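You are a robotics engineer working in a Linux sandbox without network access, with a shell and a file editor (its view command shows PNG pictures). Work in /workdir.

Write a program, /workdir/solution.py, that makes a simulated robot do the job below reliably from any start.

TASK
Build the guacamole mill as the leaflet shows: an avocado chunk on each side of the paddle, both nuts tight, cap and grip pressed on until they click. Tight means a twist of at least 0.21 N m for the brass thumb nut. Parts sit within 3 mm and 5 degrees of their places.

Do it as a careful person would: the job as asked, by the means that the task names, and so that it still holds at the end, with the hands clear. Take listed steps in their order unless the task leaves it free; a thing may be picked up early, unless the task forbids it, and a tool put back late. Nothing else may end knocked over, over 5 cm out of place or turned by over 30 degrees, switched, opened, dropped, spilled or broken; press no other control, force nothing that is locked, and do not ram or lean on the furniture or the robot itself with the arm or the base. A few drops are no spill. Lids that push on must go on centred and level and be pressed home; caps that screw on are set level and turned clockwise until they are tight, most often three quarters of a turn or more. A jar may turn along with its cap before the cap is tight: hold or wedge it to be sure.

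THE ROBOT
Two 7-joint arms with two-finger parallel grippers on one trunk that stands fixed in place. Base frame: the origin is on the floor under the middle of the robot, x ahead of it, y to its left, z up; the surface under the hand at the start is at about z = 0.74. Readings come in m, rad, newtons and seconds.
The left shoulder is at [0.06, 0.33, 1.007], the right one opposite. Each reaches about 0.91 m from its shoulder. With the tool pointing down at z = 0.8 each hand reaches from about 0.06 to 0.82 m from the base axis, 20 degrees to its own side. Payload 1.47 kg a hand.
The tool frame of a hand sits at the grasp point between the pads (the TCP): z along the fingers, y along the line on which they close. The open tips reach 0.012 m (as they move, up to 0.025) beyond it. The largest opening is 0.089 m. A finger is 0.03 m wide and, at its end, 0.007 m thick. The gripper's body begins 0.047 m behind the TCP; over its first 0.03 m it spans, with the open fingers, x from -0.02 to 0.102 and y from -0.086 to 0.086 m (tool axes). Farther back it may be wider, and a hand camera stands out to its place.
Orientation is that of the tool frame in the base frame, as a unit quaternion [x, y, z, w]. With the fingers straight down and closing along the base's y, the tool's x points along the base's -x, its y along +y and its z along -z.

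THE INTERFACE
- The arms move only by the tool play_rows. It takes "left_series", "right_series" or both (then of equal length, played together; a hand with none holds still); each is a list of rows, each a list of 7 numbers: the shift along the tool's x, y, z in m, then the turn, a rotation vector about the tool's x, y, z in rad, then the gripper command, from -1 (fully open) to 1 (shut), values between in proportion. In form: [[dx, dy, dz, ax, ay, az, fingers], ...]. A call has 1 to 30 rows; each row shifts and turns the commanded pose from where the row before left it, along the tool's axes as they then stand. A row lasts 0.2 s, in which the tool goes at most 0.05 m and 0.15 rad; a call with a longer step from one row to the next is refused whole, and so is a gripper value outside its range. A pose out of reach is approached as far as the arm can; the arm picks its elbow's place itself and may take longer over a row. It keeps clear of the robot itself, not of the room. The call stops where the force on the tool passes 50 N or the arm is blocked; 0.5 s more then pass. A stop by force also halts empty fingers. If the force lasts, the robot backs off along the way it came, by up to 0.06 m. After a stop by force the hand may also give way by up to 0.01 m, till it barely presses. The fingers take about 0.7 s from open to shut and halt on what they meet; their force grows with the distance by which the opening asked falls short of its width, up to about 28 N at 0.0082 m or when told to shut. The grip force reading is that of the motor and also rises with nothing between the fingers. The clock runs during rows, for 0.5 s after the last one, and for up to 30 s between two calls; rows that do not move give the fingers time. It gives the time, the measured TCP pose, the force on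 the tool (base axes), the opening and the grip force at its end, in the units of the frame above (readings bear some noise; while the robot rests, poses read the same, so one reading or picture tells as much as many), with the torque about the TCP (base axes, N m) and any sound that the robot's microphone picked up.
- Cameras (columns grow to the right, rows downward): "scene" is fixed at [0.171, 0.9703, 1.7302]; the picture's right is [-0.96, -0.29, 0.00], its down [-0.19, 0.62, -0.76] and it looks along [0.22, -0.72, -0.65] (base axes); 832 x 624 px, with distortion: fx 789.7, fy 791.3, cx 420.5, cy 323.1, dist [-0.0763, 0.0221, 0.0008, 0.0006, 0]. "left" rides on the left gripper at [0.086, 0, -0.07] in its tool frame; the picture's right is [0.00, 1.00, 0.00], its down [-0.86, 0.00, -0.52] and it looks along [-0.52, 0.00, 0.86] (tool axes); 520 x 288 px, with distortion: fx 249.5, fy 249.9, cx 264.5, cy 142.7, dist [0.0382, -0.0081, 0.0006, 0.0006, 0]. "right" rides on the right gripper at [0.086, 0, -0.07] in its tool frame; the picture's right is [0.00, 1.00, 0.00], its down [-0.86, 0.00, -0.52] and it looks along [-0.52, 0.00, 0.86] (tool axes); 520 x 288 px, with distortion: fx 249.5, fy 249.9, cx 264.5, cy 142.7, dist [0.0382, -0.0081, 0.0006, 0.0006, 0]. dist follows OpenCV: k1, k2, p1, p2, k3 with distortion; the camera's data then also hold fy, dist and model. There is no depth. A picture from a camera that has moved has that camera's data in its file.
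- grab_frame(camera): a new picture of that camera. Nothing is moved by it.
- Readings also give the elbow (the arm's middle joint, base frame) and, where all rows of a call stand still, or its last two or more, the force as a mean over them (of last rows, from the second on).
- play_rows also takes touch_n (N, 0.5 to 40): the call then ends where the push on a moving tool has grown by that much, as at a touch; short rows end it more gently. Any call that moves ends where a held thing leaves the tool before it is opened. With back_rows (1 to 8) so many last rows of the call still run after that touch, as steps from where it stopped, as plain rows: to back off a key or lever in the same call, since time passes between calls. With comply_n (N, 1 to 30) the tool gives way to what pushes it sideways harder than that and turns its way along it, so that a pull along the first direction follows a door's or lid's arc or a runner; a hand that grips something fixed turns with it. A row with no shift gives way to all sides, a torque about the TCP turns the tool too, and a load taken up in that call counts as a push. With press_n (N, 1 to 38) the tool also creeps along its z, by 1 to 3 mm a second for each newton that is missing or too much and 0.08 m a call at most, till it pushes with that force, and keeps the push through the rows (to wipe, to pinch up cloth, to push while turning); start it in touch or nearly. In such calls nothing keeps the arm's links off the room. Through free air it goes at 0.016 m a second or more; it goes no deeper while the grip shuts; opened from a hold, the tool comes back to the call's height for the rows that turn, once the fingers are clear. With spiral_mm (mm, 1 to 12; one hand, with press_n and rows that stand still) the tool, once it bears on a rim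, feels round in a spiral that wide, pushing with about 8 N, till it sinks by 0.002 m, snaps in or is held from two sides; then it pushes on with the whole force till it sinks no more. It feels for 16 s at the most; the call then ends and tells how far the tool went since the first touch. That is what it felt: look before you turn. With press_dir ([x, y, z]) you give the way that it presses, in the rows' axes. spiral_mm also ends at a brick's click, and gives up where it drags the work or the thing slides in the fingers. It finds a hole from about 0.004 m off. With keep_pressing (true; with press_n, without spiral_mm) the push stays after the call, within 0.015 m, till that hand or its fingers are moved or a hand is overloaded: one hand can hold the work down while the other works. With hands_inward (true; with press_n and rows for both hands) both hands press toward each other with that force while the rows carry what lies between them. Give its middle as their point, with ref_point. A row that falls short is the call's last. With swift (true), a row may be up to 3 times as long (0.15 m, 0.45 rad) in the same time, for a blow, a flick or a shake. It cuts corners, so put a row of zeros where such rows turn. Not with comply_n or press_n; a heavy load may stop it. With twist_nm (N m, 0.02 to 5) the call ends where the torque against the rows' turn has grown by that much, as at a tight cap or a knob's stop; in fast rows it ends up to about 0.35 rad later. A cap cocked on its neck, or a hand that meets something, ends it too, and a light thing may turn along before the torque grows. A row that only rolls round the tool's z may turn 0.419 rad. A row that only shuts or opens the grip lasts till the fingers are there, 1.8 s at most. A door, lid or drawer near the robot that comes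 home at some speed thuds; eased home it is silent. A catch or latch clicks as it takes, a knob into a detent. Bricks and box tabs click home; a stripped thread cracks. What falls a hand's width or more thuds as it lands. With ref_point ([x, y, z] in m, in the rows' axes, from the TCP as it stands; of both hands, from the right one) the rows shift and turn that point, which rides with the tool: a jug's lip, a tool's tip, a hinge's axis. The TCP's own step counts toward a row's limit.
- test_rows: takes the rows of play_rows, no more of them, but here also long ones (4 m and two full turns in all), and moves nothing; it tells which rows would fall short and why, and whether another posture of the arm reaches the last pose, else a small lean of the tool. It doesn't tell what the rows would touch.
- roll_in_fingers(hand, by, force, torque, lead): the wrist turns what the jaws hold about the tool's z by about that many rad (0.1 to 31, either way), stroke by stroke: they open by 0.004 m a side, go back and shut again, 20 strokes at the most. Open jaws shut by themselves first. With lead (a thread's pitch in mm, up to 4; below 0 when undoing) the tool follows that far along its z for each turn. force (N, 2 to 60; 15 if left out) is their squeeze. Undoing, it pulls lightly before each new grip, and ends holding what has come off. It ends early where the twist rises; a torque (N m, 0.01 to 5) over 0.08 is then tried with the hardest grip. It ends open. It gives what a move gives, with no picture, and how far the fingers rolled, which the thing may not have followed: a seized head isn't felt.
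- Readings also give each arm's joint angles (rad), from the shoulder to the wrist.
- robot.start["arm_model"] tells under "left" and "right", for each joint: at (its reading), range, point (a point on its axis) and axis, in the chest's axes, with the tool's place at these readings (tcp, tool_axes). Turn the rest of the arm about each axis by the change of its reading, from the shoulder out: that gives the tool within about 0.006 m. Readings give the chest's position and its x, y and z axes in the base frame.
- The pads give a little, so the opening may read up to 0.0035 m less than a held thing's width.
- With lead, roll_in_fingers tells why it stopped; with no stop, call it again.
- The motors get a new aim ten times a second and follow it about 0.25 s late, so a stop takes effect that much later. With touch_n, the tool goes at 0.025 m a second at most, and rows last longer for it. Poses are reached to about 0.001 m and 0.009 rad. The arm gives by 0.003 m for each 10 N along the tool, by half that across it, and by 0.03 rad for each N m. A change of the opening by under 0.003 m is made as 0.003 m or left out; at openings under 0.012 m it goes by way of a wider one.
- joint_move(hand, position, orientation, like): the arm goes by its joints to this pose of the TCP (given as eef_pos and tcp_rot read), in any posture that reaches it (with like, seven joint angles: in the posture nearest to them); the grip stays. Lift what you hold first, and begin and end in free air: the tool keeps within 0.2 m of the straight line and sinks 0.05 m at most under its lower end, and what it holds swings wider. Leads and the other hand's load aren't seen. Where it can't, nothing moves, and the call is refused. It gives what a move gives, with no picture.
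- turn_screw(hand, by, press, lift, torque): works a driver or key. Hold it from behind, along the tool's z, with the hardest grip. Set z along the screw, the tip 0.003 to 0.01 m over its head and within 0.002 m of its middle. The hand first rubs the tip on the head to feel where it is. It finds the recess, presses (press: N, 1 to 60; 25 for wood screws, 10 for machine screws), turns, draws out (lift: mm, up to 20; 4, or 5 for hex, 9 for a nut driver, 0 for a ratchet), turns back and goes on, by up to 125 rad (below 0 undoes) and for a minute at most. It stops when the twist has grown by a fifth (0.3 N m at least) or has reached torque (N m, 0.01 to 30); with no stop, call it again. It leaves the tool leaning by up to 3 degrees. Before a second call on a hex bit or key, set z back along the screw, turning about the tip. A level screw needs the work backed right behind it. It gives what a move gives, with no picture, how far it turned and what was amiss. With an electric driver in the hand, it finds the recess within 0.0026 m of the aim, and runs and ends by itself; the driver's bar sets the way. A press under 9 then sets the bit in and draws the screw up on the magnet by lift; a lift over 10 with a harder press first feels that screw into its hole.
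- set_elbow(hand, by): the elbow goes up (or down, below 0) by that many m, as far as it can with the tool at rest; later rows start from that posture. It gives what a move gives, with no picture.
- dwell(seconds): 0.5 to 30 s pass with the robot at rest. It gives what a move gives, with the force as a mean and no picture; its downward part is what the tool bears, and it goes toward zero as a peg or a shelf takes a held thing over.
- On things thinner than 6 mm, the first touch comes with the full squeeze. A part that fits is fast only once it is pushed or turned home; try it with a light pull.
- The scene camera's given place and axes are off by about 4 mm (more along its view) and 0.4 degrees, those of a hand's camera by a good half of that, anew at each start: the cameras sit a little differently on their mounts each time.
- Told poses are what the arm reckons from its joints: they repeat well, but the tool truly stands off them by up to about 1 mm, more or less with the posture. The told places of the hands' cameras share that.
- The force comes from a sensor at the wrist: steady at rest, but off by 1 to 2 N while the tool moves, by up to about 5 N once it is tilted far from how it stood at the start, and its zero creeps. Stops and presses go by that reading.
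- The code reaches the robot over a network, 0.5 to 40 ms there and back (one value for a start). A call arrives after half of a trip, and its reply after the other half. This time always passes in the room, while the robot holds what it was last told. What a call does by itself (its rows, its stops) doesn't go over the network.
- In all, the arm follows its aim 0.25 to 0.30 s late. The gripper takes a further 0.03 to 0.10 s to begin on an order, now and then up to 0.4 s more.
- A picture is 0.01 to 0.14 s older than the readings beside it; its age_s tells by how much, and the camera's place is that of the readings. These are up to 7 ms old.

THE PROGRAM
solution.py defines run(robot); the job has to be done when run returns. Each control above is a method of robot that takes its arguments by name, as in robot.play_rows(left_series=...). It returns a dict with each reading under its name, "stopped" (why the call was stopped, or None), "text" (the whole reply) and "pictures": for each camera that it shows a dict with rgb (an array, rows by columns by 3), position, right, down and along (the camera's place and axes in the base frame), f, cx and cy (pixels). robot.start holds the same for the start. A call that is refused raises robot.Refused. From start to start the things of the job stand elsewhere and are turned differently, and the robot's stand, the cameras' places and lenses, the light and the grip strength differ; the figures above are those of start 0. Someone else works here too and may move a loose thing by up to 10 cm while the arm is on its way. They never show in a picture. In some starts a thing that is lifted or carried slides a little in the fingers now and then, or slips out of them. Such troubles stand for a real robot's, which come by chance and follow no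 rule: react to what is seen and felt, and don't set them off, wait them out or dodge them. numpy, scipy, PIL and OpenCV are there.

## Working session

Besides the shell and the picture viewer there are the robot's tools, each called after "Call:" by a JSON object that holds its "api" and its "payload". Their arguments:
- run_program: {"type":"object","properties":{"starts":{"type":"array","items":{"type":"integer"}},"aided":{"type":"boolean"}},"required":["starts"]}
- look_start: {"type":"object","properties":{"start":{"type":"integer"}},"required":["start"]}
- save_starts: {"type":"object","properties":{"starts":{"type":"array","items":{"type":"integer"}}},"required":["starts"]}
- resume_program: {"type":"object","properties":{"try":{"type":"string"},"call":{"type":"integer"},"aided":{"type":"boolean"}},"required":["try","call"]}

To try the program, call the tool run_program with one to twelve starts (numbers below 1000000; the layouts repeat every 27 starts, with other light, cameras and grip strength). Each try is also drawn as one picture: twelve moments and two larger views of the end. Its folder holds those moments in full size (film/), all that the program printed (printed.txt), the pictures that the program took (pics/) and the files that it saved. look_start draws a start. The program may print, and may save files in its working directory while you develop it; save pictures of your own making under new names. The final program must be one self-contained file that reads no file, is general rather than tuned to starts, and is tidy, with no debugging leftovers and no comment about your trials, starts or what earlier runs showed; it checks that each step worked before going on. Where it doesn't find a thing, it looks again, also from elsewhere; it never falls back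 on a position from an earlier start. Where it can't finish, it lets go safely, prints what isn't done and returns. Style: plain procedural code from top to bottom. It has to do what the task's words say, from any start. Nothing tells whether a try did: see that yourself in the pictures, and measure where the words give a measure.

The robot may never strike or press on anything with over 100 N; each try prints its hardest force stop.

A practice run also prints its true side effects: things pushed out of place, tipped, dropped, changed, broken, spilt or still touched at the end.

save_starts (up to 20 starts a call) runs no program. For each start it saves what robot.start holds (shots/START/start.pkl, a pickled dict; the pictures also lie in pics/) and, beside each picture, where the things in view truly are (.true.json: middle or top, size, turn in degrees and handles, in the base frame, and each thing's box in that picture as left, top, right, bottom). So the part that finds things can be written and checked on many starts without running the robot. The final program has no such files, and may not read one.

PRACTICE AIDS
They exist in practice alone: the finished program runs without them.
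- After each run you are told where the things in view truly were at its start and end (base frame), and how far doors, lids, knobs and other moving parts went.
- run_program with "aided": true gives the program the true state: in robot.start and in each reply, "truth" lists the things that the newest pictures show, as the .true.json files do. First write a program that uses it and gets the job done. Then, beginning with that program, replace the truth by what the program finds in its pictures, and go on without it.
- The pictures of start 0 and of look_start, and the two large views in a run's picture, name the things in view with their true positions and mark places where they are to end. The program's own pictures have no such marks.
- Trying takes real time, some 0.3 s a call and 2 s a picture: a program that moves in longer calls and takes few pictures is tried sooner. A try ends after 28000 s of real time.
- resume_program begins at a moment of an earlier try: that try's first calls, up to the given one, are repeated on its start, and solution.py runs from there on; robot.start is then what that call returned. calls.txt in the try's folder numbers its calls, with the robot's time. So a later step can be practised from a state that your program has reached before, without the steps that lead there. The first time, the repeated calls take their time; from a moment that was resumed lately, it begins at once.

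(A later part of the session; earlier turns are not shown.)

```bash
cd /workdir; cat dev/60_routes.py dev/62_survey.py dev/64_grips.py
```

```text
# ---------------------------------------------------------------- finding room for the hand

PARKED = {'right': frame([0.26, -0.35, 1.14], pointing_down(0)), 'left': frame([0.26, 0.56, 1.14], pointing_down(0.8))}
# The pegs and the paddle's socket on the board, and a fence before the things at the table's far left.
FIXTURES = np.vstack([*[lathe((4, 0), (4, 13), x=x, y=y) for x in (-5, 55) for y in (-330, -390)],
                      lathe((11, 0), (11, 16), x=-85, y=-345), slab(500, 1, 0, 100, y=545, spacing=12)])
# How to look at a spot, in order of choice: the camera's dip in degrees, and how much farther off it stays.
STEEP = ((90, 0), (90, 0.04), (78, 0), (90, 0.08), (78, 0.06), (90, 0.13), (64, 0), (64, 0.08))
SLANTING = ((55, 0), (62, 0), (55, 0.04), (62, 0.05), (55, 0.09), (62, 0.1))
AHEAD = np.radians([0, -15, 15, -30, 30, -50, 50, -90, 90])
# The room round the mill into which someone may push it while a hand is on its way.
MILL_YARD = slab(300, 380, 0, 199, corner=75, spacing=20)
COLUMNS = [lathe((70, 700), (70, 1000), x=x / MM, y=y / MM)[::3] for x, y in SHOULDERS.values()]


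def hand_boxes(opening):
    """The hand as boxes (low corner, high corner) in the tool's axes; the first four are its pads."""
    half, tip = opening / 2 / MM, tip_reach(opening) / MM
    finger = np.array([[[-15, half, tip - 11], [15, half + 7.5, tip]], [[-16, half, tip - 45], [16, half + 13.5, tip - 11]],
                       [[-13, half, tip - 55], [13, half + 24, tip - 45]], [[-13, half, tip - 66], [13, half + 38, tip - 55]],
                       [[-8, half + 10, -85], [8, 52 + 0.76 * half, tip - 63]]])
    fingers = np.stack([finger, np.sort(finger * [1, -1, 1], axis=1)], 1).reshape(-1, 2, 3)
    return MM * np.concatenate([fingers, [
        [[-24, -53, -70], [24, 53, -47]], [[-31, -53, -110], [31, 53, -70]], [[-40, -55, -230], [40, 55, -110]],
        [[-58, -18, -120], [-30, 18, -77]], [[73, -14, -100], [111, 14, -63]],
        [[55, -7, -112], [80, 7, -85]], [[30, -7, -130], [55, 7, -100]]]])


def box_corners(boxes):
    return np.stack([boxes[:, pick, [0, 1, 2]] for pick in np.ndindex(2, 2, 2)], 1).reshape(-1, 3)


def gap_to(points, pose, boxes):
    """The least distance from some points to boxes that ride on a pose, up to 5 cm."""
    local = apply(inverse(pose), points).astype(np.float32)
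    local = local[((local > boxes[:, 0].min(0) - 0.05) & (local < boxes[:, 1].max(0) + 0.05)).all(1)]
    gaps = [np.maximum(np.maximum(low - local, local - high), 0) for low, high in boxes.astype(np.float32)]
    return np.sqrt(min((gap * gap).sum(1).min(initial=0.0025) for gap in gaps))


def to_wall(points):
    return apply(inverse(STATE['bench']), points)[..., 1] - WALL


def headroom(poses, boxes):
    """For each pose, the least distance of boxes that ride on it from the bench, and from the wall less a margin."""
    points = box_corners(boxes) @ poses[:, :3, :3].transpose(0, 2, 1) + poses[:, None, :3, 3]
    return np.minimum(points[..., 2] - ground(points), to_wall(points) - 0.008).min(1)


def bulk_of(part):
    """The points of a part that the hand keeps clear of; a spacer on its side may be rolled away a little."""
    points = body_of(part)
    if 'spacer' in part['kind'] and lean_of(part['pose']) > 80:
        aside = unit(np.cross(part['pose'][:3, 2], Z))
        points -= 0.3 * np.outer((points - middle_of(part)) @ aside, aside)
    return points


def obstacles(*but):
    """Points on all that stands on the bench, but for some parts."""
    rim = slab(*(BOARD_HIGH - BOARD_LOW) / MM, 0, 0)[::2] + [*(BOARD_LOW + BOARD_HIGH) / 2, 0]
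    rim = rim[np.isclose(rim[:, :2], BOARD_LOW).any(1) | np.isclose(rim[:, :2], BOARD_HIGH).any(1)]
    points = np.vstack([apply(STATE['bench'], np.vstack([FIXTURES, rim])), *STATE['cradles'].values(), *COLUMNS,
                        *[bulk_of(part) for part in STATE['parts'] if not any(part is other for other in but)]])
    return points[np.unique(np.round(points / 0.003) @ [1e6, 1e3, 1], return_index=True)[1]]


def arm_gaps(hand, angles, points):
    """For rows of joint angles: the least distance of forearm and wrist from some points and from the wall."""
    joints = arm_frames(hand, angles)[1]
    balls = np.stack([joints[:, 3], (joints[:, 3] + joints[:, 4]) / 2, joints[:, 4], joints[:, 6]], 1)
    radii = np.array([0.1, 0.095, 0.095, 0.06])
    return (np.minimum(cKDTree(points).query(balls, distance_upper_bound=0.16)[0], to_wall(balls)) - radii).min(1)


def judge(hand, poses, openings, points, rise, least=1.5 * MM):
    """What each tool pose costs, coming down on it from above: infinite if it is out of reach or has no room."""
    poses, costs, shapes = np.array(poses), np.full(len(poses), np.inf), [hand_boxes(opening) for opening in openings]
    roomy = np.min([headroom(poses, boxes) for boxes in shapes], 0) > least
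    if not roomy.any():
        return costs
    angles, good = postures(hand, poses)
    above, good_above = postures(hand, [shifted(pose, Z * rise) for pose in poses], angles)
    good &= good_above & (np.abs(above - angles).max(1) < 0.5 + 3 * rise) & (arm_gaps(hand, angles, points) > 0.005)
    for index in np.flatnonzero(good & roomy):
        gap, height = min(0.05, to_wall(apply(poses[index], box_corners(shapes[0]))).min() / 2 - 0.007), 0.0
        while gap > least and height < rise + 0.004:
            here = gap_to(points, shifted(poses[index], Z * height), shapes[0])
            gap, height = min(gap, here + height / 20 * (here > least)), height + max(here, 0.004)
        if gap > least:
            wrist, stretched = np.abs(angles[index, 4:]), above[index, 3] < 0.72
            costs[index] = 4 * np.exp(-gap / 0.005) + 0.3 * wrist[0] + 0.1 * wrist[2] ** 2 + 2 * (wrist[2] > 2.85) + 3 * stretched
    return costs


def route_is_clear(hand, stations, points, margin):
    """Whether the hand and its load stay clear while the joints go evenly from each posture to the next."""
    path = np.vstack([np.linspace(a, b, int(np.abs(b - a).max() / (0.012 + 2 * margin)) + 2)
                      for a, b in zip(stations, stations[1:])])
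    poses = arm_frames(hand, path)[0]
    shapes = [(np.eye(4), hand_boxes(float(reading(hand, 'width'))))]
    if STATE['held']:
        body = KINDS[STATE['held']['part']['kind']]['body']
        strips = np.array_split(body[body[:, 1].argsort()], 8)
        shapes.append((STATE['held']['pose'], np.array([[strip.min(0), strip.max(0)] for strip in strips])))
    return (all(headroom(poses @ place, boxes).min() > margin for place, boxes in shapes)
            and all(gap_to(points, pose @ place, boxes) > margin for pose in poses[np.argsort(poses[:, 2, 3])] for place, boxes in shapes)
            and arm_gaps(hand, path, points).min() > -0.01)


def stations_over(hand, pose, angles, points, margin):
    """The clear poses at and straight over a pose that the arm reaches from its posture there, each with its posture."""
    poses = [shifted(pose, Z * rise) for rise in np.arange(11) * 0.025]
    above, good = postures(hand, poses, angles)
    above[0], good[0] = angles, True
    return [station for station, within in zip(zip(poses, above), np.cumprod(good))
            if within and route_is_clear(hand, [station[1]] * 2, points, margin)]


def find_route(hand, goal, points, margin, detour):
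    """The lowest clear route from straight over the tool to straight over a pose, as poses with postures, or None."""
    start, ways = STATE['aim'][hand], [[]]
    if detour:
        passes = [frame([x, y * (1 if hand == 'left' else -1), 1.14], pose[:3, :3])
                  for pose in (goal, start) for x, y in ((0.5, 0.15), (0.4, 0.3))]
        ways += [[(pose, angles)] for pose, angles, good in zip(passes, *postures(hand, passes)) if good]
    ladders = [stations_over(hand, start, reading(hand, 'joint angles'), points, margin),
               stations_over(hand, goal, postures(hand, [goal])[0][0], points, margin)]
    rungs = {tuple(sum(pose[2, 3] < height for pose, _ in ladder[:-1]) for ladder in ladders)
             for height in np.arange(0.75, 1.3, 0.025)} if all(ladders) else ()
    routes = [[ladders[0][up], *way, ladders[1][down]] for way in ways for up, down in sorted(rungs)]
    return next((route for route in routes if route_is_clear(hand, [angles for _, angles in route], points, margin)), None)


def travel(hand, goal):
    """Takes the tool to a pose: straight up, across by the joints, straight down; near the mill, from high up and slowly."""
    other = HANDS[hand == 'right']
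    if np.linalg.norm(STATE['aim'][other][:3, 3] - PARKED[other][:3, 3]) > 0.01 and goal is not PARKED[hand]:
        travel(other, PARKED[other])
    points, yard = obstacles(*[STATE['held']['part']] if STATE['held'] else []), apply(placed('base')[0]['pose'], MILL_YARD)
    near_mill = not route_is_clear(hand, postures(hand, [goal] * 2)[0], yard, 0.03)
    route = near_mill and find_route(hand, goal, np.vstack([points, yard]), 0.014, False)
    for margin, detour in ((0.02, False), (0.01, False), (0.02, True), (0.007, True), (0.003, True)):
        route = route or find_route(hand, goal, points, margin, detour)
    if not route:
        raise Setback(f'no clear route for the {hand} hand')
    if route[0][0][2, 3] > STATE['aim'][hand][2, 3]:
        go(hand, route[0][0], stride=0.03)
    for pose, angles in route[1:]:
        swing_to(hand, pose, angles)
    if route[-1][0][2, 3] > goal[2, 3]:
        go(hand, goal, **{'stride': 0.005, 'touch_n': 8} if near_mill else {'stride': 0.03})


def hands_for(spot):
    """The hands that may work at a spot, the handier one first."""
    return ('left', 'right') if spot[1] > STATE['bench'][1, 3] + 0.12 else ('right', 'left')[:1 + (spot[1] > -0.2)]


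def view_of(spot, distance, headings=None, hand=None, vantages=STEEP):
    """Takes a picture of a spot from the handiest place, with the camera toward one of some headings, the first if it can."""
    points, choices = obstacles(), np.arange(12) * np.pi / 6 if headings is None else headings
    for hand in [hand] if hand else hands_for(spot):
        for dip, further in vantages:
            axes = [pointing_down(angle, np.radians(dip - 90) + CAMERA_DIP) for angle in choices]
            poses = [frame(spot - tool @ apply(CAMERA_MOUNT, Z * (distance + further)), tool) for tool in axes]
            costs = judge(hand, poses, [float(reading(hand, 'width'))], points, 0.02, least=0.022)
            costs += 0 if headings is None else 2 * np.abs(wrap(headings - headings[0], np.pi))
            if np.isfinite(costs.min()):
                travel(hand, poses[costs.argmin()])
                return look(hand)
    raise Setback('there is no place to look from')


# ---------------------------------------------------------------- looking over the bench

# Places for the camera over the bench, in the axes of the mill's base: hand, x, y and heading.
LOOKOUTS = (('right', -0.13, -0.05, 1.57), ('right', -0.02, -0.2, 1.57), ('right', -0.13, -0.3, -1.57),
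            ('right', 0.03, -0.36, -1.57), ('left', -0.13, 0.36, 1.57), ('left', -0.07, 0.2, -1.57))
SURE, SEEN = 0.45, 0.3


def overhead(place, heading):
    """The tool's pose with its camera at a place and looking straight down."""
    axes = pointing_down(heading, CAMERA_DIP)
    return frame(place - axes @ CAMERA_MOUNT[:3, 3], axes)


def find_base():
    """Raises the hands, finds the mill's base and returns the pictures taken."""
    pictures = STATE['robot'].start['pictures']
    views = [make_view(hand, pictures[hand], FULL_OPENING, STATE['mount'][hand]) for hand in HANDS]
    for hand in HANDS:
        if STATE['aim'][hand][2, 3] < 1.07:
            lift(hand, 1.08 - STATE['aim'][hand][2, 3], stride=0.025)
    swing_to('left', PARKED['left'], postures('left', [PARKED['left']])[0][0])
    for place in ([0.5, -0.08, 1.22], [0.45, -0.25, 1.22], [0.45, 0.08, 1.22]):
        goal = overhead(place, np.pi / 2)
        swing_to('right', goal, postures('right', [goal])[0][0])
        views.append(look('right'))
        for part in sort_out(sightings('base', views) + sightings('deck', views), []):
            if part['kind'] == 'base' and part['score'] > 0.5:
                part.update(pose=part['pose'] @ frame(axes=turn(Z * np.pi * (part['pose'][0, 0] < 0))), placed=True)
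                STATE['parts'], STATE['bench'] = [part], part['pose']
                return views[2:]
    raise Setback('the base of the mill is not to be seen')


def find_leaflet(views):
    """Finds the leaflet behind the mill, so that the hands keep clear of it."""
    def pose_of(x, y, heading):
        return STATE['bench'] @ frame([x, y, TABLE_TOP - BOARD_TOP], turn(Z * heading))

    best = np.array([0.17, 0.0, 0.0])
    for scale in (4, 2, 2, 1):
        for step in np.diag([0.007, 0.012, 0.03]) * scale:
            best = max((best + k * step for k in range(-2, 3)), key=lambda at: cover('leaflet', pose_of(*at), views))
    pose = fit('leaflet', pose_of(*best), views, (8, 8, 0.1), (0.1, 0.1, 3))[0]
    STATE['parts'].append({'kind': 'leaflet', 'pose': pose, 'score': 1.0, 'placed': True})


def loose(kind=None):
    held = STATE['held'] and STATE['held']['part']
    return [part for part in STATE['parts'] if not part['placed'] and part is not held and kind in (None, part['kind'])]


def placed(kind):
    return [part for part in STATE['parts'] if part['placed'] and part['kind'] == kind]


def notice(views, afresh=None):
    """Brings the loose parts up to date with new pictures; looks anew for those in doubt, and for one kind."""
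    for view in views:
        view.pop('clear', None)
    parts = loose()
    for part in parts:
        points = body_of(part)[::5]
        seen = [view for view in views if sample(clear_pixels(view), project(view, points)[None]).mean() > 0.6
                and unit(view['eye'][:3, 3] - points[0])[2] > 0.5]
        if seen:
            pose, part['score'] = settle(part['kind'], part['pose'], seen, 3, (5, 3, 2))
            part['pose'] = pose if part['score'] > SURE else part['pose']
    others = [part for part in STATE['parts'] if not any(part is one for one in parts)]
    for kind, traits in KINDS.items():
        known = sum(part['kind'] == kind and part['score'] > SURE for part in STATE['parts'])
        if known < traits['count'] or kind == afresh:
            parts += sightings(kind, views)
    STATE['parts'] = others + sort_out(parts, others)


def survey(shift=(0, 0)):
    """Takes pictures of the whole bench from above."""
    views = []
    for hand, x, y, heading in LOOKOUTS:
        goal = overhead(apply(STATE['bench'], [x + shift[0], y + shift[1], 0.39]), heading)
        if postures(hand, [goal])[1][0]:
            travel(hand, goal)
            set_opening(hand, FULL_OPENING)
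            views.append(look(hand))
    return views


def take_stock():
    """Finds the base, the leaflet and the parts, and with their help the true mounts of the cameras."""
    views = find_base() + survey()
    find_leaflet(views)
    notice(views)
    marks = [part for part in STATE['parts']
             if part['score'] > 0.6 and lean_of(part['pose']) < 2 and part['kind'] not in ('leaflet', 'crank')]
    for hand in HANDS:
        own = [view for view in views if view['hand'] == hand]
        STATE['mount'][hand] = calibrate(own, marks) if own else STATE['mount'][hand]
    for part in loose() + placed('base'):
        part['pose'] = settle(part['kind'], part['pose'], views, 2, (3, 2))[0]


# ---------------------------------------------------------------- choosing a grip

def pinch(point, width, bite, pitch=0, aside=0, spin=0, roll=0, cost=0.0):
    """A way to hold a part: the pads close on a point of it, so far within their tips and aside (mm, degrees)."""
    axes = turn(Z * np.radians(spin)) @ turn(X * np.radians(roll)) @ pointing_down(0, np.radians(pitch))
    place = np.multiply(point, MM) - axes @ [aside * MM, 0, tip_reach(width * MM) - bite * MM]
    return {'pose': frame(place, axes), 'width': width * MM, 'cost': cost}


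def from_above(point, width, depth, pitches=(0, -15, 15), spins=(0,), roll=0):
    """Pinches from above, in which the pads reach so deep under a point at the top of the part."""
    return [pinch(np.subtract(point, Z * (depth - 15 * abs(np.sin(np.radians(pitch))))), width, 0, pitch, 0, spin, roll,
                  cost=abs(pitch) / 10) for pitch in pitches for spin in spins]


def across(height, width, depth, pitches, cost=0):
    """Pinches for a turned part that lies on its side, in which a corner of the pads reaches so deep past its axis."""
    return [pinch((np.sign(pitch) * depth, 0, height), width, 0, pitch, 15 * np.sign(pitch * (90 - abs(pitch))),
                  cost=cost + abs(abs(pitch) - 45) / 25 + 7 / depth) for pitch in pitches]


def tube_grips(length, width):
    return (from_above((0, 0, length), width, 20) + across(length - 16, width, 7.5, (-45, 45, -60, 60, -30, 30, -75, 75))
            + across(8, width, 6, (-70, 70), cost=3))


GRIPS = {
    'long spacer': tube_grips(75, 20),
    'short spacer': tube_grips(60, 20),
    'bowl': [grip for side in (-1, 1) for grip in from_above((0, side * 58, 56), 6, 15, roll=-15 * side)],
    'deck': from_above((63.5, 0, 12), 17, 16, spins=(-90, 90)),
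    'hopper': [grip for side in (-1, 1) for grip in from_above((0, side * 59, 66), 5, 17, roll=-12 * side)],
    'sieve': from_above((0, 0, 19), 22, 13),
    'paddle': from_above((0, 0, 106), 10, 30, (0,), range(0, 180, 15)) + from_above((0, 0, 106), 10, 25, (-15, 15), (0, 90)),
    'chunk': [pinch((x, 0, 19), 42, 4.5, pitch * side, 0, 90 + 90 * side)
              for x, pitch in ((-7, 13), (-7, 11), (-3, 8), (0, 4)) for side in (1, -1)],
    'bridge': from_above((0, 0, 14), 30, 11, spins=(90,)),
    'nut': from_above((0, 0, 14), 29, 11, (0,)),
    'crank': from_above((0, -24, 12), 24, 9.5, spins=(-90, 90)),
    'cap': from_above((0, 0, 18), 19, 14) + across(10, 19, 6.5, (-45, 45, -60, 60)),
    'grip': from_above((0, 0, 35), 26, 20) + across(22, 26, 9.5, (-45, 45, -60, 60, -30, 30)),
}
# Further grips that serve only to set a part down where it is easier to take.
ROUGH_GRIPS = {
    'long spacer': [grip for height in (37, 60) for depth in (7.5, 3) for grip in across(height, 20, depth, (-90, 90))],
    'short spacer': [grip for depth in (7.5, 3) for grip in across(30, 20, depth, (-90, 90))],
    'bridge': [grip for y in (-55, 55) for grip in from_above((0, y, 14), 30, 11, (0,), (-90, 90))]
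    + [pinch((0, y, z), 30, 0, pitch, 0, 90, cost=4) for y, z, pitch in ((-90, 6, 50), (-97, 3, 36), (-100, 2, 30))],
    'chunk': from_above((-5, 0, 29), 42, 20, (0, -15, 15, -30, 30), (0, 180)),
    'nut': [pinch((0, 0, 9.5), 29, bite, pitch, aside, cost=4 / bite + abs(aside) / 10 + abs(pitch) / 60)
            for bite in (2.5, 5) for pitch in (0, 20, -20, 40, -40, 60, -60, 90, -90) for aside in (-9, 0, 9)]
    + [pinch((0, 0, 12), 29, 0, pitch, 15 * np.sign(pitch), cost=4) for pitch in (120, -120, 130, -130)],
    'cap': across(8, 19, 6.5, (-90, 90)),
    'grip': across(22, 26, 9.5, (-90, 90)),
}


def symmetries(kind, flips=False):
    """The turns that leave a kind of part looking the same."""
    traits = KINDS[kind]
    turns = [frame(axes=turn(Z * 2 * np.pi * k / traits['turns'])) for k in range(traits['turns'])]
    over = frame(Z * traits['height'], turn(X * np.pi))
    return turns + [over @ one for one in turns if flips and traits['flips']]


def release_opening(width):
    """How far the fingers open to let go of a part; a wide part leaves little room."""
    return width + (0.008 if width < 0.04 else 0.004)


def best_seat(hand, kind, grip, seats, points, limit=np.inf):
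    """For a part held in a grip: the cost, the part's pose and the tool's pose at the handiest of some seats."""
    best = (limit, None, None)
    for seat in sorted(seats, key=lambda seat: seat['cost']):
        if seat['cost'] < best[0]:
            poses = [seat['pose'] @ one @ grip['pose'] for one in symmetries(kind)]
            costs = judge(hand, poses, [release_opening(grip['width']), grip['width']], points, seat['rise']) + seat['cost']
            if costs.min() < best[0]:
                best = (costs.min(), seat, poses[costs.argmin()])
    return best


def plan_pick(part, grips, seats, *without):
    """The handiest way to take a part to one of some seats, if some other parts were not there, or None."""
    kind, plans = part['kind'], []
    points, others = obstacles(*without), obstacles(part, *without)
    stands = [part['pose'] @ one for one in symmetries(kind, flips=True)]
    for rank, hand in enumerate(hands_for(middle_of(part))):
        for grip in sorted(grips, key=lambda grip: grip['cost']):
            least = min([plan['cost'] for plan in plans], default=np.inf) - grip['cost'] - rank
            at_seat = None
            options = [stand for stand in stands if (stand @ grip['pose'])[2, 2] < -0.45]
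            for spare in (0.022, 0.012, 0.006) if options and least > 0 else ():
                costs = judge(hand, [stand @ grip['pose'] for stand in options],
                              [grip['width'] + spare, grip['width']], points, HOVER)
                costs += [2 * ((stand @ grip['pose'])[2, 0] < -0.4) for stand in options]
                if costs.min() < least:
                    at_seat = best_seat(hand, kind, grip, seats, others, least)[0] if at_seat is None else at_seat
                    cost = costs.min() + at_seat
                    if cost < least:
                        least = cost
                        plans.append({'cost': cost + grip['cost'] + rank, 'hand': hand, 'grip': grip, 'seats': seats,
                                      'stand': options[costs.argmin()], 'opening': grip['width'] + spare})
    return min(plans, key=lambda plan: plan['cost'], default=None)
```

```bash
cd /workdir; cat dev/66_seats.py dev/75_job.py dev/dbg.py
```

```text
# ---------------------------------------------------------------- the places in the mill

RODS_AT = [(0, -92), (0, 92)]
# For each kind, in the leaflet's order: the part that shows where it goes, its spots on that part, its height there,
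# and the heights above its place at which it may catch on the way down, each with the play that it has (all in mm).
PLACES = {
    'long spacer': ('base', RODS_AT, 22, {177: 0.8}),
    'bowl': ('base', [(0, 0)], 22, {5: 1.2}),
    'deck': ('base', [(0, 0)], 97, {102: 0.8}),
    'hopper': ('deck', [(0, 0)], -6, {18: 1.2}),
    'sieve': ('hopper', [(0, 0)], 3.5, {15: 1.2}),
    'paddle': ('sieve', [(0, 0)], 3.5, {16: 0.8}),
    'chunk': ('paddle', [(28, 0), (-28, 0)], 0, {}),
    'short spacer': ('deck', RODS_AT, 12, {90: 0.8}),
    'bridge': ('paddle', [(0, 0)], 71, {57: 2, 47: 1.2, 35.5: 0.7, 31: 0.8}),
    'nut': ('bridge', RODS_AT, 14, {16: 0.8}),
    'crank': ('paddle', [(0, 0)], 106, {22: 0.9, 12: 0.7}),
    'cap': ('crank', [(0, 0)], 12, {10: 0.8}),
    'grip': ('crank', [(0, -62)], 12, {20: 0.8}),
}
ON_RODS = ('long spacer', 'deck', 'short spacer', 'bridge')
# For parts that fit only when rightly turned: how far from their middle a turn takes up their play.
LEVERS = {'deck': ROD_Y, 'bridge': ROD_Y, 'crank': 0.016}
PECKS = 45
# The heights over their places under which parts have found their way in, to be let go, turned or pressed (mm).
LOW_ENOUGH = {'bowl': 2.2, 'nut': 11, 'cap': 4, 'grip': 6}
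THREAD, TIGHT = 1.25 * MM, 0.3
# The crank hangs a little on the shaft's key, and turns on it by so much to either side (rad).
CRANK_SAG, CRANK_PLAY = 0.06, 0.05
SOFT_SQUEEZE = 2 * MM
HOVER, SQUEEZE_OPENING = 0.06, 0.058
# The room that the mill takes up as it grows.
MILL = np.vstack([slab(150, 230, 0, 109, spacing=12), lathe((64, 109), (64, 157)), slab(30, 220, 109, 199, spacing=12)])


def places(kind):
    """The poses of a kind of part in the finished mill."""
    guide, spots, z, _ = PLACES[kind]
    pose = placed(guide)[0]['pose']
    pointer = placed({'chunk': 'paddle', 'crank': 'paddle', 'nut': 'bridge'}.get(kind, 'deck')) or placed('base')
    level = turn(Z * wrap(heading_of(pointer[0]['pose']), np.pi))
    axes = pose[:3, :3] if guide == 'crank' else level
    if kind == 'chunk':
        pose = shifted(pose, (placed('deck')[0]['pose'] - pose)[:3, 3] * [0.5, 0.5, 0])
    return [frame(pose[:3, 3] + axes @ [x * MM, y * MM, z * MM], axes if kind == 'grip' else level @ turn(Z * np.pi * (x < 0)))
            for x, y in spots]


def free_seats(kind, but=None):
    """Where a part may be let go: at a place that no other has taken, or, where it can slide home, some way above it."""
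    seats = []
    for index, pose in enumerate(places(kind)):
        if not any(part['place'] == index and part is not but for part in placed(kind)):
            for short in (0, 0.02, 0.04, 0.06) if 'spacer' in kind else (0.002, 0.005, 0.009, 0.016, 0.025) if kind == 'chunk' else (0,):
                catches = {height * MM - short: room * MM for height, room in PLACES[kind][3].items()}
                rise = max([0.016 if kind == 'nut' else 0.04 - short, *catches]) + 0.018
                seats.append({'place': index, 'pose': shifted(pose, Z * short), 'short': short, 'catches': catches,
                              'rise': rise, 'cost': short * (5 if catches else 300)})
    return seats


def serving_hands():
    """The hands that reach over the middle of the mill."""
    over = frame(apply(placed('base')[0]['pose'], Z * 0.26), pointing_down(0))
    return [hand for hand in HANDS if postures(hand, [over])[1][0]] or HANDS


def pick_cost(hand, kind, pose, points):
    """What it would cost to take a part with a pose in a grip that brings it to its place, or stands a nut up."""
    lying = lean_of(pose) > 45
    grips = across(9.5, 29, 3, (45, -45)) if kind == 'nut' and lying else GRIPS[kind][:6]
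    turns = symmetries(kind, flips=True)[::2 if KINDS[kind]['turns'] > 2 and not lying else 1]
    tools = [pose @ one @ grip['pose'] for grip in grips for one in turns]
    tools, width = [tool for tool in tools if tool[2, 2] < -0.45], GRIPS[kind][0]['width']
    return judge(hand, tools, [width + 0.012, width], points, HOVER).min() if tools else np.inf


def spare_seats(part):
    """Free spots on the bench where a part may be set down, upright or else on its side, and be taken again with ease."""
    kind, found = part['kind'], []
    others = np.vstack([obstacles(part), apply(placed('base')[0]['pose'], MILL)])
    taken = cKDTree(np.vstack([others[others[:, 2] > BOARD_TOP + 2 * MM], body_of(part)])[:, :2])
    spots = apply(STATE['bench'], np.stack(np.meshgrid(np.arange(-0.21, 0.24, 0.01), np.arange(-0.5, 0.51, 0.01), [0]), -1))
    spots = spots.reshape(-1, 3)
    hands = serving_hands()
    reach = np.min([np.linalg.norm(spots[:, :2] - SHOULDERS[hand], axis=1) for hand in hands], 0)
    spots = spots[(reach > 0.26) & (reach < 0.66) & (taken.query(spots[:, :2])[0] > 0.03)]
    for lean in (0, 90) if lean_of(part['pose']) > 70 else (0,):
        for heading in np.arange(4 if lean else max(1, 4 // KINDS[kind]['turns'])) * np.pi / 2:
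            shape = resting(kind, np.zeros(3), heading, lean, 0)
            plan = np.unique(np.round(apply(shape, KINDS[kind]['body'])[:, :2] / 0.008), axis=0) * 0.008
            points = spots[:, None] + np.c_[plan, np.zeros(len(plan))]
            room, beyond = taken.query(points[..., :2], distance_upper_bound=0.1)[0].min(1), off_board(points)
            costs = np.linalg.norm(spots - middle_of(part), axis=1) + 6 * np.exp(-room / 0.03)
            to_edges = apply(inverse(STATE['bench']), points)[..., :2].min(1) - [TABLE_EDGE + 0.025, WALL + 0.06]
            costs[(room < 0.016) | (beyond.max(1) > -0.006) & (beyond.min(1) < 0.015) | (to_edges.min(1) < 0)] = np.inf
            for _ in range(6):
                spot, cost = spots[costs.argmin()], costs.min()
                costs[np.linalg.norm(spots - spot, axis=1) < 0.06] = np.inf
                pose = shifted(shape, [*spot[:2], ground(spot)])
                hand = min(hands, key=lambda hand: np.linalg.norm(spot[:2] - SHOULDERS[hand]))
                cost += pick_cost(hand, kind, pose, others) + lean / (8 if kind == 'nut' else 30) if np.isfinite(cost) else 0
                found += [(cost, pose)] if np.isfinite(cost) else []
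    return [{'pose': shifted(pose, Z * short), 'short': short, 'catches': {}, 'rise': HOVER, 'cost': cost + 100 * short}
            for cost, pose in sorted(found, key=lambda pair: pair[0])[:12]
            for short in ((0, 0.005, 0.009, 0.012) if kind in ('nut', 'bridge') else (0,))]


def plan_aside(part, *without):
    return plan_pick(part, GRIPS[part['kind']] + ROUGH_GRIPS.get(part['kind'], []), spare_seats(part), *without)


def first_to_move(part, plan_for):
    """The loose neighbour of a part without which there would be a plan for it, or None."""
    near = cKDTree(body_of(part))
    gaps = [(near.query(body_of(other))[0].min(), other) for other in loose() if other is not part]
    for gap, other in sorted(gaps, key=lambda pair: pair[0])[:3]:
        if gap < 0.07 and plan_for(other) and plan_aside(other):
            return other
    return None


def in_the_way(part):
    """Which part to set aside, if there is no way to bring a part straight to its place: a neighbour or the part itself."""
    seats = free_seats(part['kind'])
    return (first_to_move(part, lambda other: plan_pick(part, GRIPS[part['kind']], seats, other))
            or plan_aside(part) and part or first_to_move(part, lambda other: plan_aside(part, other)))


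def under_deck():
    """The loose parts that could not be taken from under the deck's edge."""
    deck = cKDTree(apply(places('deck')[0], DECK)[:, :2])
    return [part for part in loose() if part['kind'] != 'deck' and deck.query(body_of(part)[:, :2])[0].min() < 0.042]


# ---------------------------------------------------------------- the steps

def put_in(kind, choice):
    """Brings a loose part of a kind to its place, or first makes that possible."""
    part, views = find(kind, choice)
    plan = plan_pick(part, GRIPS[kind], free_seats(kind))
    if plan is None:
        return set_aside(in_the_way(part) or part)
    log('plan', plan['hand'], round(plan['cost'], 2), plan['opening'], 'tool lean %.0f' % (180 - lean_of(plan['stand'] @ plan['grip']['pose'])))
    guide = PLACES[kind][0]
    if placed(guide)[0].get('seen by') != plan['hand']:
        inspect(plan['hand'], [guide])
    take(part, plan, views)
    install(carry_to(free_seats(kind)))


def install(seat):
    STATE['heard'] = ''
    lower_into(seat)
    fasten(seat)
    let_go(seat)


def put_right(part):
    """Takes hold of a part in the mill again: a nut, the crank or the cap to work it there, another to set it down better."""
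    kind = part['kind']
    seats = [seat for seat in free_seats(kind, part) if seat['place'] == part['place']]
    plan = plan_pick(part, GRIPS[kind], seats)
    part['mended'] = part.get('mended', 0) + 1
    if plan is None:
        raise Setback(f'there is no way to take hold of the {kind} again')
    if kind in ('nut', 'crank', 'cap'):
        seize(part, plan)
        STATE['heard'], STATE['held']['seat'] = '', seats[0]
        fasten(seats[0])
        let_go(seats[0])
    else:
        take(part, plan)
        install(carry_to(seats))


def is_astray(part):
    """Whether a part that nothing guides into its place sits too far off it."""
    place = places(part['kind'])[part['place']]
    turned = abs(wrap(heading_of(part['pose']) - heading_of(place), np.pi)) * (KINDS[part['kind']]['turns'] < 3)
    off = np.linalg.norm(part['pose'][:2, 3] - place[:2, 3])
    log('off', part['kind'], round(off, 4), round(np.degrees(turned), 1))
    most_off, most_turned = {'bowl': (2.8, 9), 'paddle': (9, 3), 'chunk': (4, 8), 'crank': (9, 2.5)}.get(part['kind'], (15, 90))
    return off > most_off * MM or turned > np.radians(most_turned)


def lies_elsewhere(part):
    """Looks over the bench for a part that does not show in its place."""
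    kind, count = part['kind'], len(loose(part['kind']))
    forget(part)
    notice(survey(), afresh=kind)
    if sum(other['score'] > SURE for other in loose(kind)) > count:
        return True
    STATE['parts'] = [other for other in STATE['parts'] if other['placed'] or other['score'] > SURE] + [part]
    return False


def review(part):
    """Looks at a part that was let go in the mill, and does what it still needs."""
    kind = part['kind']
    inspect(part['hand'], [kind])
    if part['score'] < SEEN and not (part['felt'] or part.get('fast')):
        inspect(part['hand'], [kind], heading=np.pi / 2)
        if part['score'] < SEEN and lies_elsewhere(part):
            return
    if kind == 'grip' and not part.get('fast'):
        squeeze_grip(part)
    elif kind in ('nut', 'cap') and not part.get('fast') or is_astray(part) and part.get('mended', 0) < 2:
        put_right(part)
    else:
        part['home'] = True


def advance(kind, choice):
    """Does the next thing that the step for a kind of part needs."""
    waiting = [part for part in placed(kind) if not part['home']]
    if waiting:
        review(waiting[0])
    elif kind == 'deck' and under_deck():
        set_aside(under_deck()[0])
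    else:
        put_in(kind, choice)


def forget(part):
    STATE['parts'] = [other for other in STATE['parts'] if other is not part]


def recover():
    """After a setback: returns what a hand still holds, gives up what it has lost, and doubts the mill's place."""
    held = STATE['held']
    if STATE['grip']:
        STATE['grip']['cost'] += 1
    for part in STATE['parts']:
        part.pop('seen by', None)
    if held and is_held():
        put_back()
    elif held:
        seat = held['seat']
        off = held_pose()[:3, 3] - seat['pose'][:3, 3]
        if 'place' in seat and np.linalg.norm(off[:2]) < 5 * MM and off[2] < max([0.012, *seat['catches']]):
            let_go(seat)
        else:
            forget(held['part'])
    STATE.update(held=None, grip=None)


def undone():
    """The kinds of parts that are not yet all home, in the leaflet's order."""
    if 'pop' in STATE['heard']:
        STATE['heard'] = ''
        for part in placed('cap'):
            part.update(fast=False, home=False)
    return [kind for kind in PLACES if sum(part['home'] for part in placed(kind)) < KINDS[kind]['count']]


def attempt(action, *arguments):
    """Does something; returns whether it went without a setback."""
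    try:
        action(*arguments)
        return True
    except Setback as setback:
        print(f'Setback: {setback}.')
        log('SETBACK', setback)
        peek('right')
        peek('left')
        return False


def run(robot):
    get_ready(robot)
    tries, setbacks = collections.Counter(), collections.Counter()
    ready = attempt(take_stock)
    while ready and undone():
        kind = undone()[0]
        tries[kind] += 1
        if tries[kind] > 20 or setbacks[kind] > 6:
            break
        log(checkpoint(kind))
        if STATE['held'] or not attempt(advance, kind, setbacks[kind]):
            setbacks[kind] += 1
            attempt(recover)
    if STATE['held']:
        attempt(recover)
    for hand in HANDS if ready else ():
        attempt(travel, hand, PARKED[hand])
    print(f"Not done: {', '.join(undone())}." if undone() else 'The mill is built.')


import pickle as _pk, time as _tm, base64 as _b64, zlib as _zl, traceback as _tb
np.set_printoptions(precision=4, suppress=True, linewidth=200, legacy='1.25') if np.__version__ >= '2' else np.set_printoptions(precision=4, suppress=True, linewidth=200)
_command = command
_LOG = {'n': 0}
def log(*a):
    with open('log.txt', 'a') as f: print('%6.1f' % STATE['readings']['time'], *a, file=f)
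def checkpoint(name):
    if 'tag' not in _LOG:
        for p in STATE['parts']: log(p['kind'], '%.2f' % p['score'], middle_of(p), '%.0f' % lean_of(p['pose']))
    _LOG['tag'] = name
    d = {k: v for k, v in STATE.items() if k not in ('robot', 'readings')}
    d['readings'] = {k: v for k, v in STATE['readings'].items() if k not in ('pictures', 'truth', 'text')}
    d['start'] = {k: STATE['robot'].start[k] for k in ('arm_model', 'chest position')}
    _pk.dump(d, open('ck%03d.pkl' % _LOG['n'], 'wb')); return '===== %s checkpoint %d real %d' % (name, _LOG['n'], _tm.time() % 100000)
def peek(hand):
    look(hand)
_get_ready, _take_stock = get_ready, take_stock
def get_ready(robot):
    _LOG['resumed'] = RESUME and robot.start['time'] > 1
    restore(robot, *RESUME) if _LOG['resumed'] else _get_ready(robot)
def take_stock():
    if not _LOG['resumed']: _take_stock()
def restore(robot, blob, n):
    d = _pk.loads(_zl.decompress(_b64.b64decode(blob)))
    robot.start.update(d.pop('start')); STATE.update({'heard': '', 'wood': {}, **d}, robot=robot); _LOG['n'] = n
def command(name, **k):
    h = k.get('hand') or k.get('camera') or ('left' if 'left_series' in k else 'right')
    _LOG['n'] += 1
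    try:
        r = _command(name, **k)
    except Setback as e:
        log('#%d' % _LOG['n'], name, 'REFUSED', e); raise
    if name == 'grab_frame':
        _pk.dump({'pic': r['pictures'][h], 'hand': h, 'width': STATE['readings'].get(h + '_width'), 'mount': STATE['mount'].get(h), 'truth': r.get('truth'), 'tag': _LOG.get('tag'), 'parts': STATE.get('parts'), 'held': STATE.get('held'), 'bench': STATE.get('bench'), 'cradles': STATE.get('cradles'), 'wood': dict(STATE['wood'])}, open('v%03d.pkl' % _LOG['n'], 'wb'))
        log('#%d' % _LOG['n'], 'look', h)
    elif name != 'dwell':
        o = {a: b for a, b in k.items() if not a.endswith('series') and a not in ('press_dir', 'hand', 'position', 'orientation', 'like')}
        extra = {a: b for a, b in r.items() if not a.startswith(('left_', 'right_', 'chest', 'left j', 'right j')) and a not in ('time', 'text', 'stopped', 'pictures', 'truth')}
        log('#%d' % _LOG['n'], name[:4], h[0], o or '', np.array(r[h + '_eef_pos']), 'F', r[h + '_ft_force'], 'T', r[h + '_ft_torque'], 'w', r[h + '_width'], r[h + '_gripper_force'], (r['stopped'] or '').replace('the force on the tool changed by as much as was asked', 'TOUCH').split('; the commanded')[0][:200], extra or '')
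    return r
```

```bash
cd /workdir; sed -n 1,270p dev/70_steps.py
```

```text
# ---------------------------------------------------------------- taking a part

def seen_at(kind, spot, views):
    """The loose part of a kind that some new pictures show at a spot, or None."""
    notice(views, afresh=kind)
    log('close look', kind, [(round(p['score'], 2), middle_of(p), round(lean_of(p['pose']))) for p in loose(kind)])
    seen = [part for part in loose(kind) if part['score'] > SURE and np.linalg.norm(middle_of(part) - spot) < 0.025]
    return max(seen, key=lambda part: part['score'], default=None)


def find_hole(part, views):
    """Turns a lying cap or grip end for end if the last picture shows its hole at the other end than was thought."""
    kind, view, height = part['kind'], views[-1], KINDS[part['kind']]['height']
    top_shows = (view['eye'][:3, 3] - middle_of(part)) @ part['pose'][:3, 2] > 0
    radius, contrast = {'cap': (0.0045, 0.55), 'grip': (0.0075, 0.78)}[kind]
    face = np.vstack([circle(share * radius, height * top_shows) for share in (0.2, 0.45, 0.75, 1)])
    dark, bright = np.percentile(sample(view['image'].mean(2), project(view, apply(part['pose'], face))[None]), [10, 75])
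    log('hole', kind, 'top shows', top_shows, round(dark / bright, 2), round(bright))
    if (dark < contrast * bright) == top_shows:
        part['pose'] = settle(kind, part['pose'] @ frame(Z * height, turn(X * np.pi)), views, 3, (5, 3, 2))[0]


def close_look(part):
    """Looks from close by at where a loose part was; returns it as it lies now, or None, and the pictures.

    A picture from above does not tell which way round a nut or a lying cap or grip is, so these get a second one."""
    kind, spot = part['kind'], middle_of(part)
    size = np.ptp(KINDS[kind]['body'], axis=0).max()
    views = [view_of(spot, 0.18 + size / 2, AHEAD if size > 0.2 else None)]
    part = seen_at(kind, spot, views)
    if part and (kind == 'nut' or kind in ('cap', 'grip') and lean_of(part['pose']) > 45):
        turns = np.radians(np.arange(90, 450, 30) if kind == 'nut' else np.add.outer([0, -15, 15, -30, 30], [0, 180]).ravel())
        views.append(view_of(middle_of(part), 0.18, np.arctan2(*part['pose'][1::-1, 2]) + turns, vantages=SLANTING))
        part = seen_at(kind, spot, views)
        if part and kind != 'nut':
            find_hole(part, views)
    return part, views


def find(kind, choice=0):
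    """Finds a loose part of a kind, if need be by looking over the whole bench again; returns it and some pictures."""
    for shift in (None, (0, 0), (0.06, 0.07), (-0.04, -0.08)):
        if shift:
            notice(survey(shift), afresh=kind)
        for _ in range(3):
            known = sorted([part for part in loose(kind) if part['score'] > SURE], key=lambda part: lean_of(part['pose']))
            part, views = close_look(known[choice % len(known)]) if known else (None, [])
            if part:
                return part, views
    raise Setback(f'no {kind} is to be seen')


def hover_over(part, plan, views):
    """Brings the open hand over a part and looks whether it is still there; returns its pose for the grip."""
    hand, grip, kind = plan['hand'], plan['grip'], part['kind']
    travel(hand, shifted(plan['stand'] @ grip['pose'], Z * HOVER))
    set_opening(hand, plan['opening'])
    if part['placed']:
        return plan['stand']
    view = look(hand)
    guesses = [part['pose']]
    if CRADLED[0] in KINDS[kind]['rests']:
        guesses = [shifted(part['pose'], Z * (level - part['pose'][2, 3])) for _, level in KINDS[kind]['rests']]
    pose = max((settle(kind, guess, [view, *views], 2, (6, 3, 2)) for guess in guesses), key=lambda fitted: fitted[1])[0]
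    share = fit(kind, pose, [view], (1, 1, 1), (0.3, 0.3, 1), reaches=(4, 3))[1]
    log('hover', kind, round(share, 2), pose[:3, 3] - part['pose'][:3, 3], round(lean_of(pose)))
    if share < 0.3:
        raise Setback(f'the {kind} is no longer where it was')
    spin = swing(plan['stand'][:3, 2], pose[:3, 2] * np.sign(pose[:3, 2] @ plan['stand'][:3, 2]))
    stand = pose @ inverse(part['pose']) @ plan['stand']
    part['pose'] = pose
    return frame(stand[:3, 3], spin @ plan['stand'][:3, :3]) if KINDS[kind]['turns'] > 2 else stand


def held_pose():
    held = STATE['held']
    return shifted(tool_pose(held['hand']) @ held['pose'], Z * held['higher'])


def tool_for(pose):
    """The tool's pose at which the held part has a pose."""
    return shifted(pose, -Z * STATE['held']['higher']) @ inverse(STATE['held']['pose'])


def check_hold(resting_still=False):
    """Finds in a picture how the held part sits in the fingers, where it may have slid or swung.

    While the part still rests on the bench, this also tells how much higher it is than camera and arm make it out."""
    held = STATE['held']
    view, kind = look(held['hand']), held['part']['kind']
    tool = view['tool']
    pads = apply(tool, Z * (tip_reach(held['width']) - 0.007))
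    axes = np.c_[unit(np.cross(tool[:3, 1], Z)), tool[:3, 1], unit(np.cross(np.cross(tool[:3, 1], Z), tool[:3, 1]))]
    roll = 4 if kind in ('bowl', 'hopper') else 0.4
    doubts = [((0.3, 0.3, 1.3), (roll, 0.5, 0.4), (5, 3, 2))] if resting_still else [
        ((0.3, 0.2, 0.6), (roll, 1, 0.4), (5, 3, 2)), ((1, 0.3, 4), (roll, 5, 0.6), (16, 10, 6, 3, 2))]
    fits = [fit(kind, tool @ held['pose'], [view], shift, tip, axes, pads, reaches) for shift, tip, reaches in doubts]
    for pose, share in fits:
        change = inverse(tool @ held['pose']) @ pose
        log('in hand', round(share, 2), (tool @ held['pose'])[:3, :3] @ change[:3, 3] @ axes, np.degrees(turn_of(pose @ inverse(tool @ held['pose'])) @ axes))
    pose, share = fits[-1] if fits[-1][1] > fits[0][1] + 0.08 else fits[0]
    if kind == 'crank':
        pose = fit('keyhole', pose, [view], (1, 1, 0.01), (0.01, 0.01, 0.01), reaches=(4, 3, 2))[0]
    if resting_still:
        held['higher'] = (tool @ held['pose'] - pose)[2, 3]
    held['pose'] = inverse(tool) @ pose
    return share


def seize(part, plan, views=()):
    """Goes down on a part and closes the fingers on it."""
    hand, grip, kind = plan['hand'], plan['grip'], part['kind']
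    stand = hover_over(part, plan, views)
    goal, STATE['grip'] = stand @ grip['pose'], grip
    go(hand, shifted(goal, Z * min(0.045, STATE['aim'][hand][2, 3] - goal[2, 3])), stride=0.01)
    stopped = move(hand, shifted(goal, Z * 0.02), stride=0.004, touch_n=4) or move(hand, goal, stride=0.003, touch_n=4)
    if stopped and tool_pose(hand)[2, 3] > goal[2, 3] + 2 * MM:
        raise Setback(f'the fingers met something on their way to the {kind}')
    set_opening(hand, grip['width'] - SOFT_SQUEEZE if kind == 'chunk' else 0)
    width = float(reading(hand, 'width'))
    if abs(width - grip['width']) > 4.5 * MM or width < 0.7 * MM:
        set_opening(hand, plan['opening'])
        raise Setback(f'the fingers did not close on the {kind} as they should')
    miss = inverse(tool_pose(hand)) @ goal
    origin = {'pose': stand, 'short': 0, 'catches': {}, 'rise': HOVER, **({'place': part['place']} if part['placed'] else {})}
    STATE['held'] = {'hand': hand, 'part': part, 'width': grip['width'], 'from': origin, 'seat': origin, 'higher': 0.0,
                     'pose': frame(miss[:3, 3] * [1, 0, 1], turn(turn_of(miss) * Y)) @ inverse(grip['pose'])}
    if CRADLED[0] in KINDS[kind]['rests'] and BOARD_TOP + 6 * MM < stand[2, 3] < BOARD_TOP + 12 * MM:
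        STATE['cradles'][kind] = body_of(part)[KINDS[kind]['body'][:, 2] < 7 * MM]
    part['placed'] = False


def take(part, plan, views=()):
    """Seizes a part and lifts it."""
    seize(part, plan, views)
    check_hold(resting_still=True)
    lift(plan['hand'], 0.012, stride=0.004)
    lift(plan['hand'], HOVER - 0.012)


def is_held():
    """Whether the fingers still bear on what they took."""
    hand, width = STATE['held']['hand'], STATE['held']['width']
    return reading(hand, 'width') > max(width - 6 * MM, 0.5 * MM) and reading(hand, 'gripper_force') > 0.4


def check_still_held():
    if not is_held():
        raise Setback(f"the {STATE['held']['part']['kind']} has left the fingers")


# ---------------------------------------------------------------- setting a part down

def carry_to(seats):
    """Carries the held part to over the handiest of some seats; returns the seat with the part's pose in it."""
    held = STATE['held']
    hand, kind = held['hand'], held['part']['kind']
    for _ in range(3):
        grip = {'pose': inverse(held['pose']), 'width': held['width']}
        _, seat, tool = best_seat(hand, kind, grip, seats, obstacles(held['part']))
        if seat is None:
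            raise Setback(f'there is no room to set the {kind} down as it is held')
        goal = tool @ held['pose']
        travel(hand, shifted(tool, Z * seat['rise']))
        held['seat'] = {**seat, 'pose': goal}
        check_still_held()
        if check_hold() < 0.25:
            raise Setback(f'the {kind} does not sit in the fingers as it should')
        if np.linalg.norm(turn_of(grip['pose'] @ held['pose'])) < 0.06:
            return held['seat']
    raise Setback(f'the {kind} keeps shifting in the fingers')


def height_over(seat):
    return held_pose()[2, 3] - seat['pose'][2, 3]


def sink(seat, end, touch):
    """Lowers the held part straight to a height over its seat, slowly where it may catch; returns whether it met something."""
    hand, height, rows = STATE['held']['hand'], height_over(seat), []
    down, goal = -STATE['aim'][hand][2, :3], shifted(STATE['aim'][hand], Z * (end - height))
    while height > end + 1e-4:
        near = any(-4 * MM < height - catch < 6 * MM for catch in [*seat['catches'], 0])
        step = min(1.3 * MM if near else 4 * MM, height - end)
        rows.append([*(down * step).tolist(), 0, 0, 0, STATE['fingers'][hand]])
        height -= step
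    stopped = play(hand, rows, touch_n=touch)
    note_aim(hand, goal, stopped)
    return bool(stopped)


def push_on_part():
    """The force on the held part, beyond what the tool bore with it in free air."""
    return reading(STATE['held']['hand'], 'ft_force') - STATE['held']['weight']


def peck_in(seat, play_room, lever):
    """Taps the held part down at the likeliest spots not yet tried, till it goes in; its seat then lies there.

    With a lever, the distance from the part's middle at which it has to fit, its turn is searched too."""
    hand, start, pose = STATE['held']['hand'], STATE['aim'][STATE['held']['hand']], held_pose()
    axes = np.c_[np.cross(unit(start[:3, 1] * [1, 1, 0]), Z), unit(start[:3, 1] * [1, 1, 0]), Z]
    across_hole, turned = np.linspace(-4.5, 4.5, 31) * MM, np.linspace(-1.6, 1.6, 9) * MM if lever else [0]
    spots = np.stack(np.meshgrid(across_hole, across_hole, turned), -1).reshape(-1, 3)
    odds = np.exp(-np.linalg.norm(spots / MM / [1.1, 0.75, 0.45], axis=1))
    for _ in range(PECKS):
        spot = spots[odds.argmax()]
        above = nudged(start, pose[:3, 3], axes, [*spot[:2], 2 * MM, 0, 0, spot[2] / (lever or 1)])
        raised = shifted(STATE['aim'][hand], Z * (above[2, 3] - STATE['aim'][hand][2, 3]))
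        go(hand, raised, above, above, shifted(above, -Z * 5.5 * MM), stride=0.003)
        check_still_held()
        moved = held_pose()[:3, 3] - pose[:3, 3]
        reached = np.r_[moved @ axes[:, :2], turn_of(held_pose() @ inverse(pose))[2] * lever]
        log('peck', spot * 1000, reached * 1000, round(moved[2] * 1000, 1), push_on_part())
        if push_on_part()[2] < 2.5 or moved[2] < -2.7 * MM:
            seat['pose'] = shifted(seat['pose'], (held_pose() - seat['pose'])[:3, 3] * [1, 1, 0])
            return
        for centre, share in ((reached, 0.8), (spot, 0.3)):
            odds *= 1 - share * np.exp(-(np.linalg.norm(spots - centre, axis=1) / play_room) ** 4)
    raise Setback(f"the {STATE['held']['part']['kind']} does not find its way in")


def wiggle_down(depth):
    """Lowers the held part in small circles, past a ledge or a tight spot."""
    hand = STATE['held']['hand']
    ways = [[1.3 * MM * np.cos(row * np.pi / 4), 1.3 * MM * np.sin(row * np.pi / 4), -depth * row / 16] for row in range(16)]
    move(hand, *[shifted(STATE['aim'][hand], way) for way in [*ways, -Z * depth]], touch_n=12)


def slide_down(seat, end, enough):
    """Lowers the held part toward a height over its seat till it is low enough, and works it in where it catches.

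    Returns whether it has come to bear on something."""
    kind, lowest, stalls = STATE['held']['part']['kind'], np.inf, 0
    last_catch = min(seat['catches'], default=-np.inf)
    while stalls < (4 if seat['catches'] else 1):
        on_rods = kind in ON_RODS and height_over(seat) < last_catch - 3 * MM
        touched = sink(seat, end, touch=2.5 if kind == 'chunk' else 9 if on_rods else 4)
        height = height_over(seat)
        log('height', round(height, 4), held_pose()[:2, 3] - seat['pose'][:2, 3], touched)
        check_still_held()
        if height < enough:
            return touched
        stalls, lowest = (stalls + 1) * (height > lowest - 1.5 * MM), min(lowest, height)
        catch = min(seat['catches'], key=lambda catch: abs(height - catch), default=np.inf)
        if stalls and abs(height - catch) < 3.5 * MM:
            peck_in(seat, seat['catches'][catch], LEVERS.get(kind, 0) * (catch == last_catch))
        elif stalls and seat['catches']:
            wiggle_down(min(height - end, 0.006))
    raise Setback(f'the {kind} does not go into its place')


def line_up(seat, height):
    """Lowers the held part to a height over its seat in short steps, and takes up what the arm strays from its aim."""
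    hand = STATE['held']['hand']
    for rest in (0.004, 0.002, 0):
        go(hand, shifted(seat['pose'], Z * (height + rest)) @ inverse(held_pose()) @ STATE['aim'][hand], stride=0.002)
        log('line', held_pose()[:3, 3] - seat['pose'][:3, 3], np.degrees(turn_of(held_pose() @ inverse(seat['pose']))))


def is_on_rod():
    """Whether something holds the spacer in the fingers from the side."""
    hand, along = STATE['held']['hand'], placed('base')[0]['pose'][:3, 1]
    start = STATE['aim'][hand]
    for way in (2, -2, 3.5, -3.5):
        if np.linalg.norm(push_on_part()[:2]) > 1.3:
            break
        go(hand, shifted(start, along * way * MM), stride=0.002)
```

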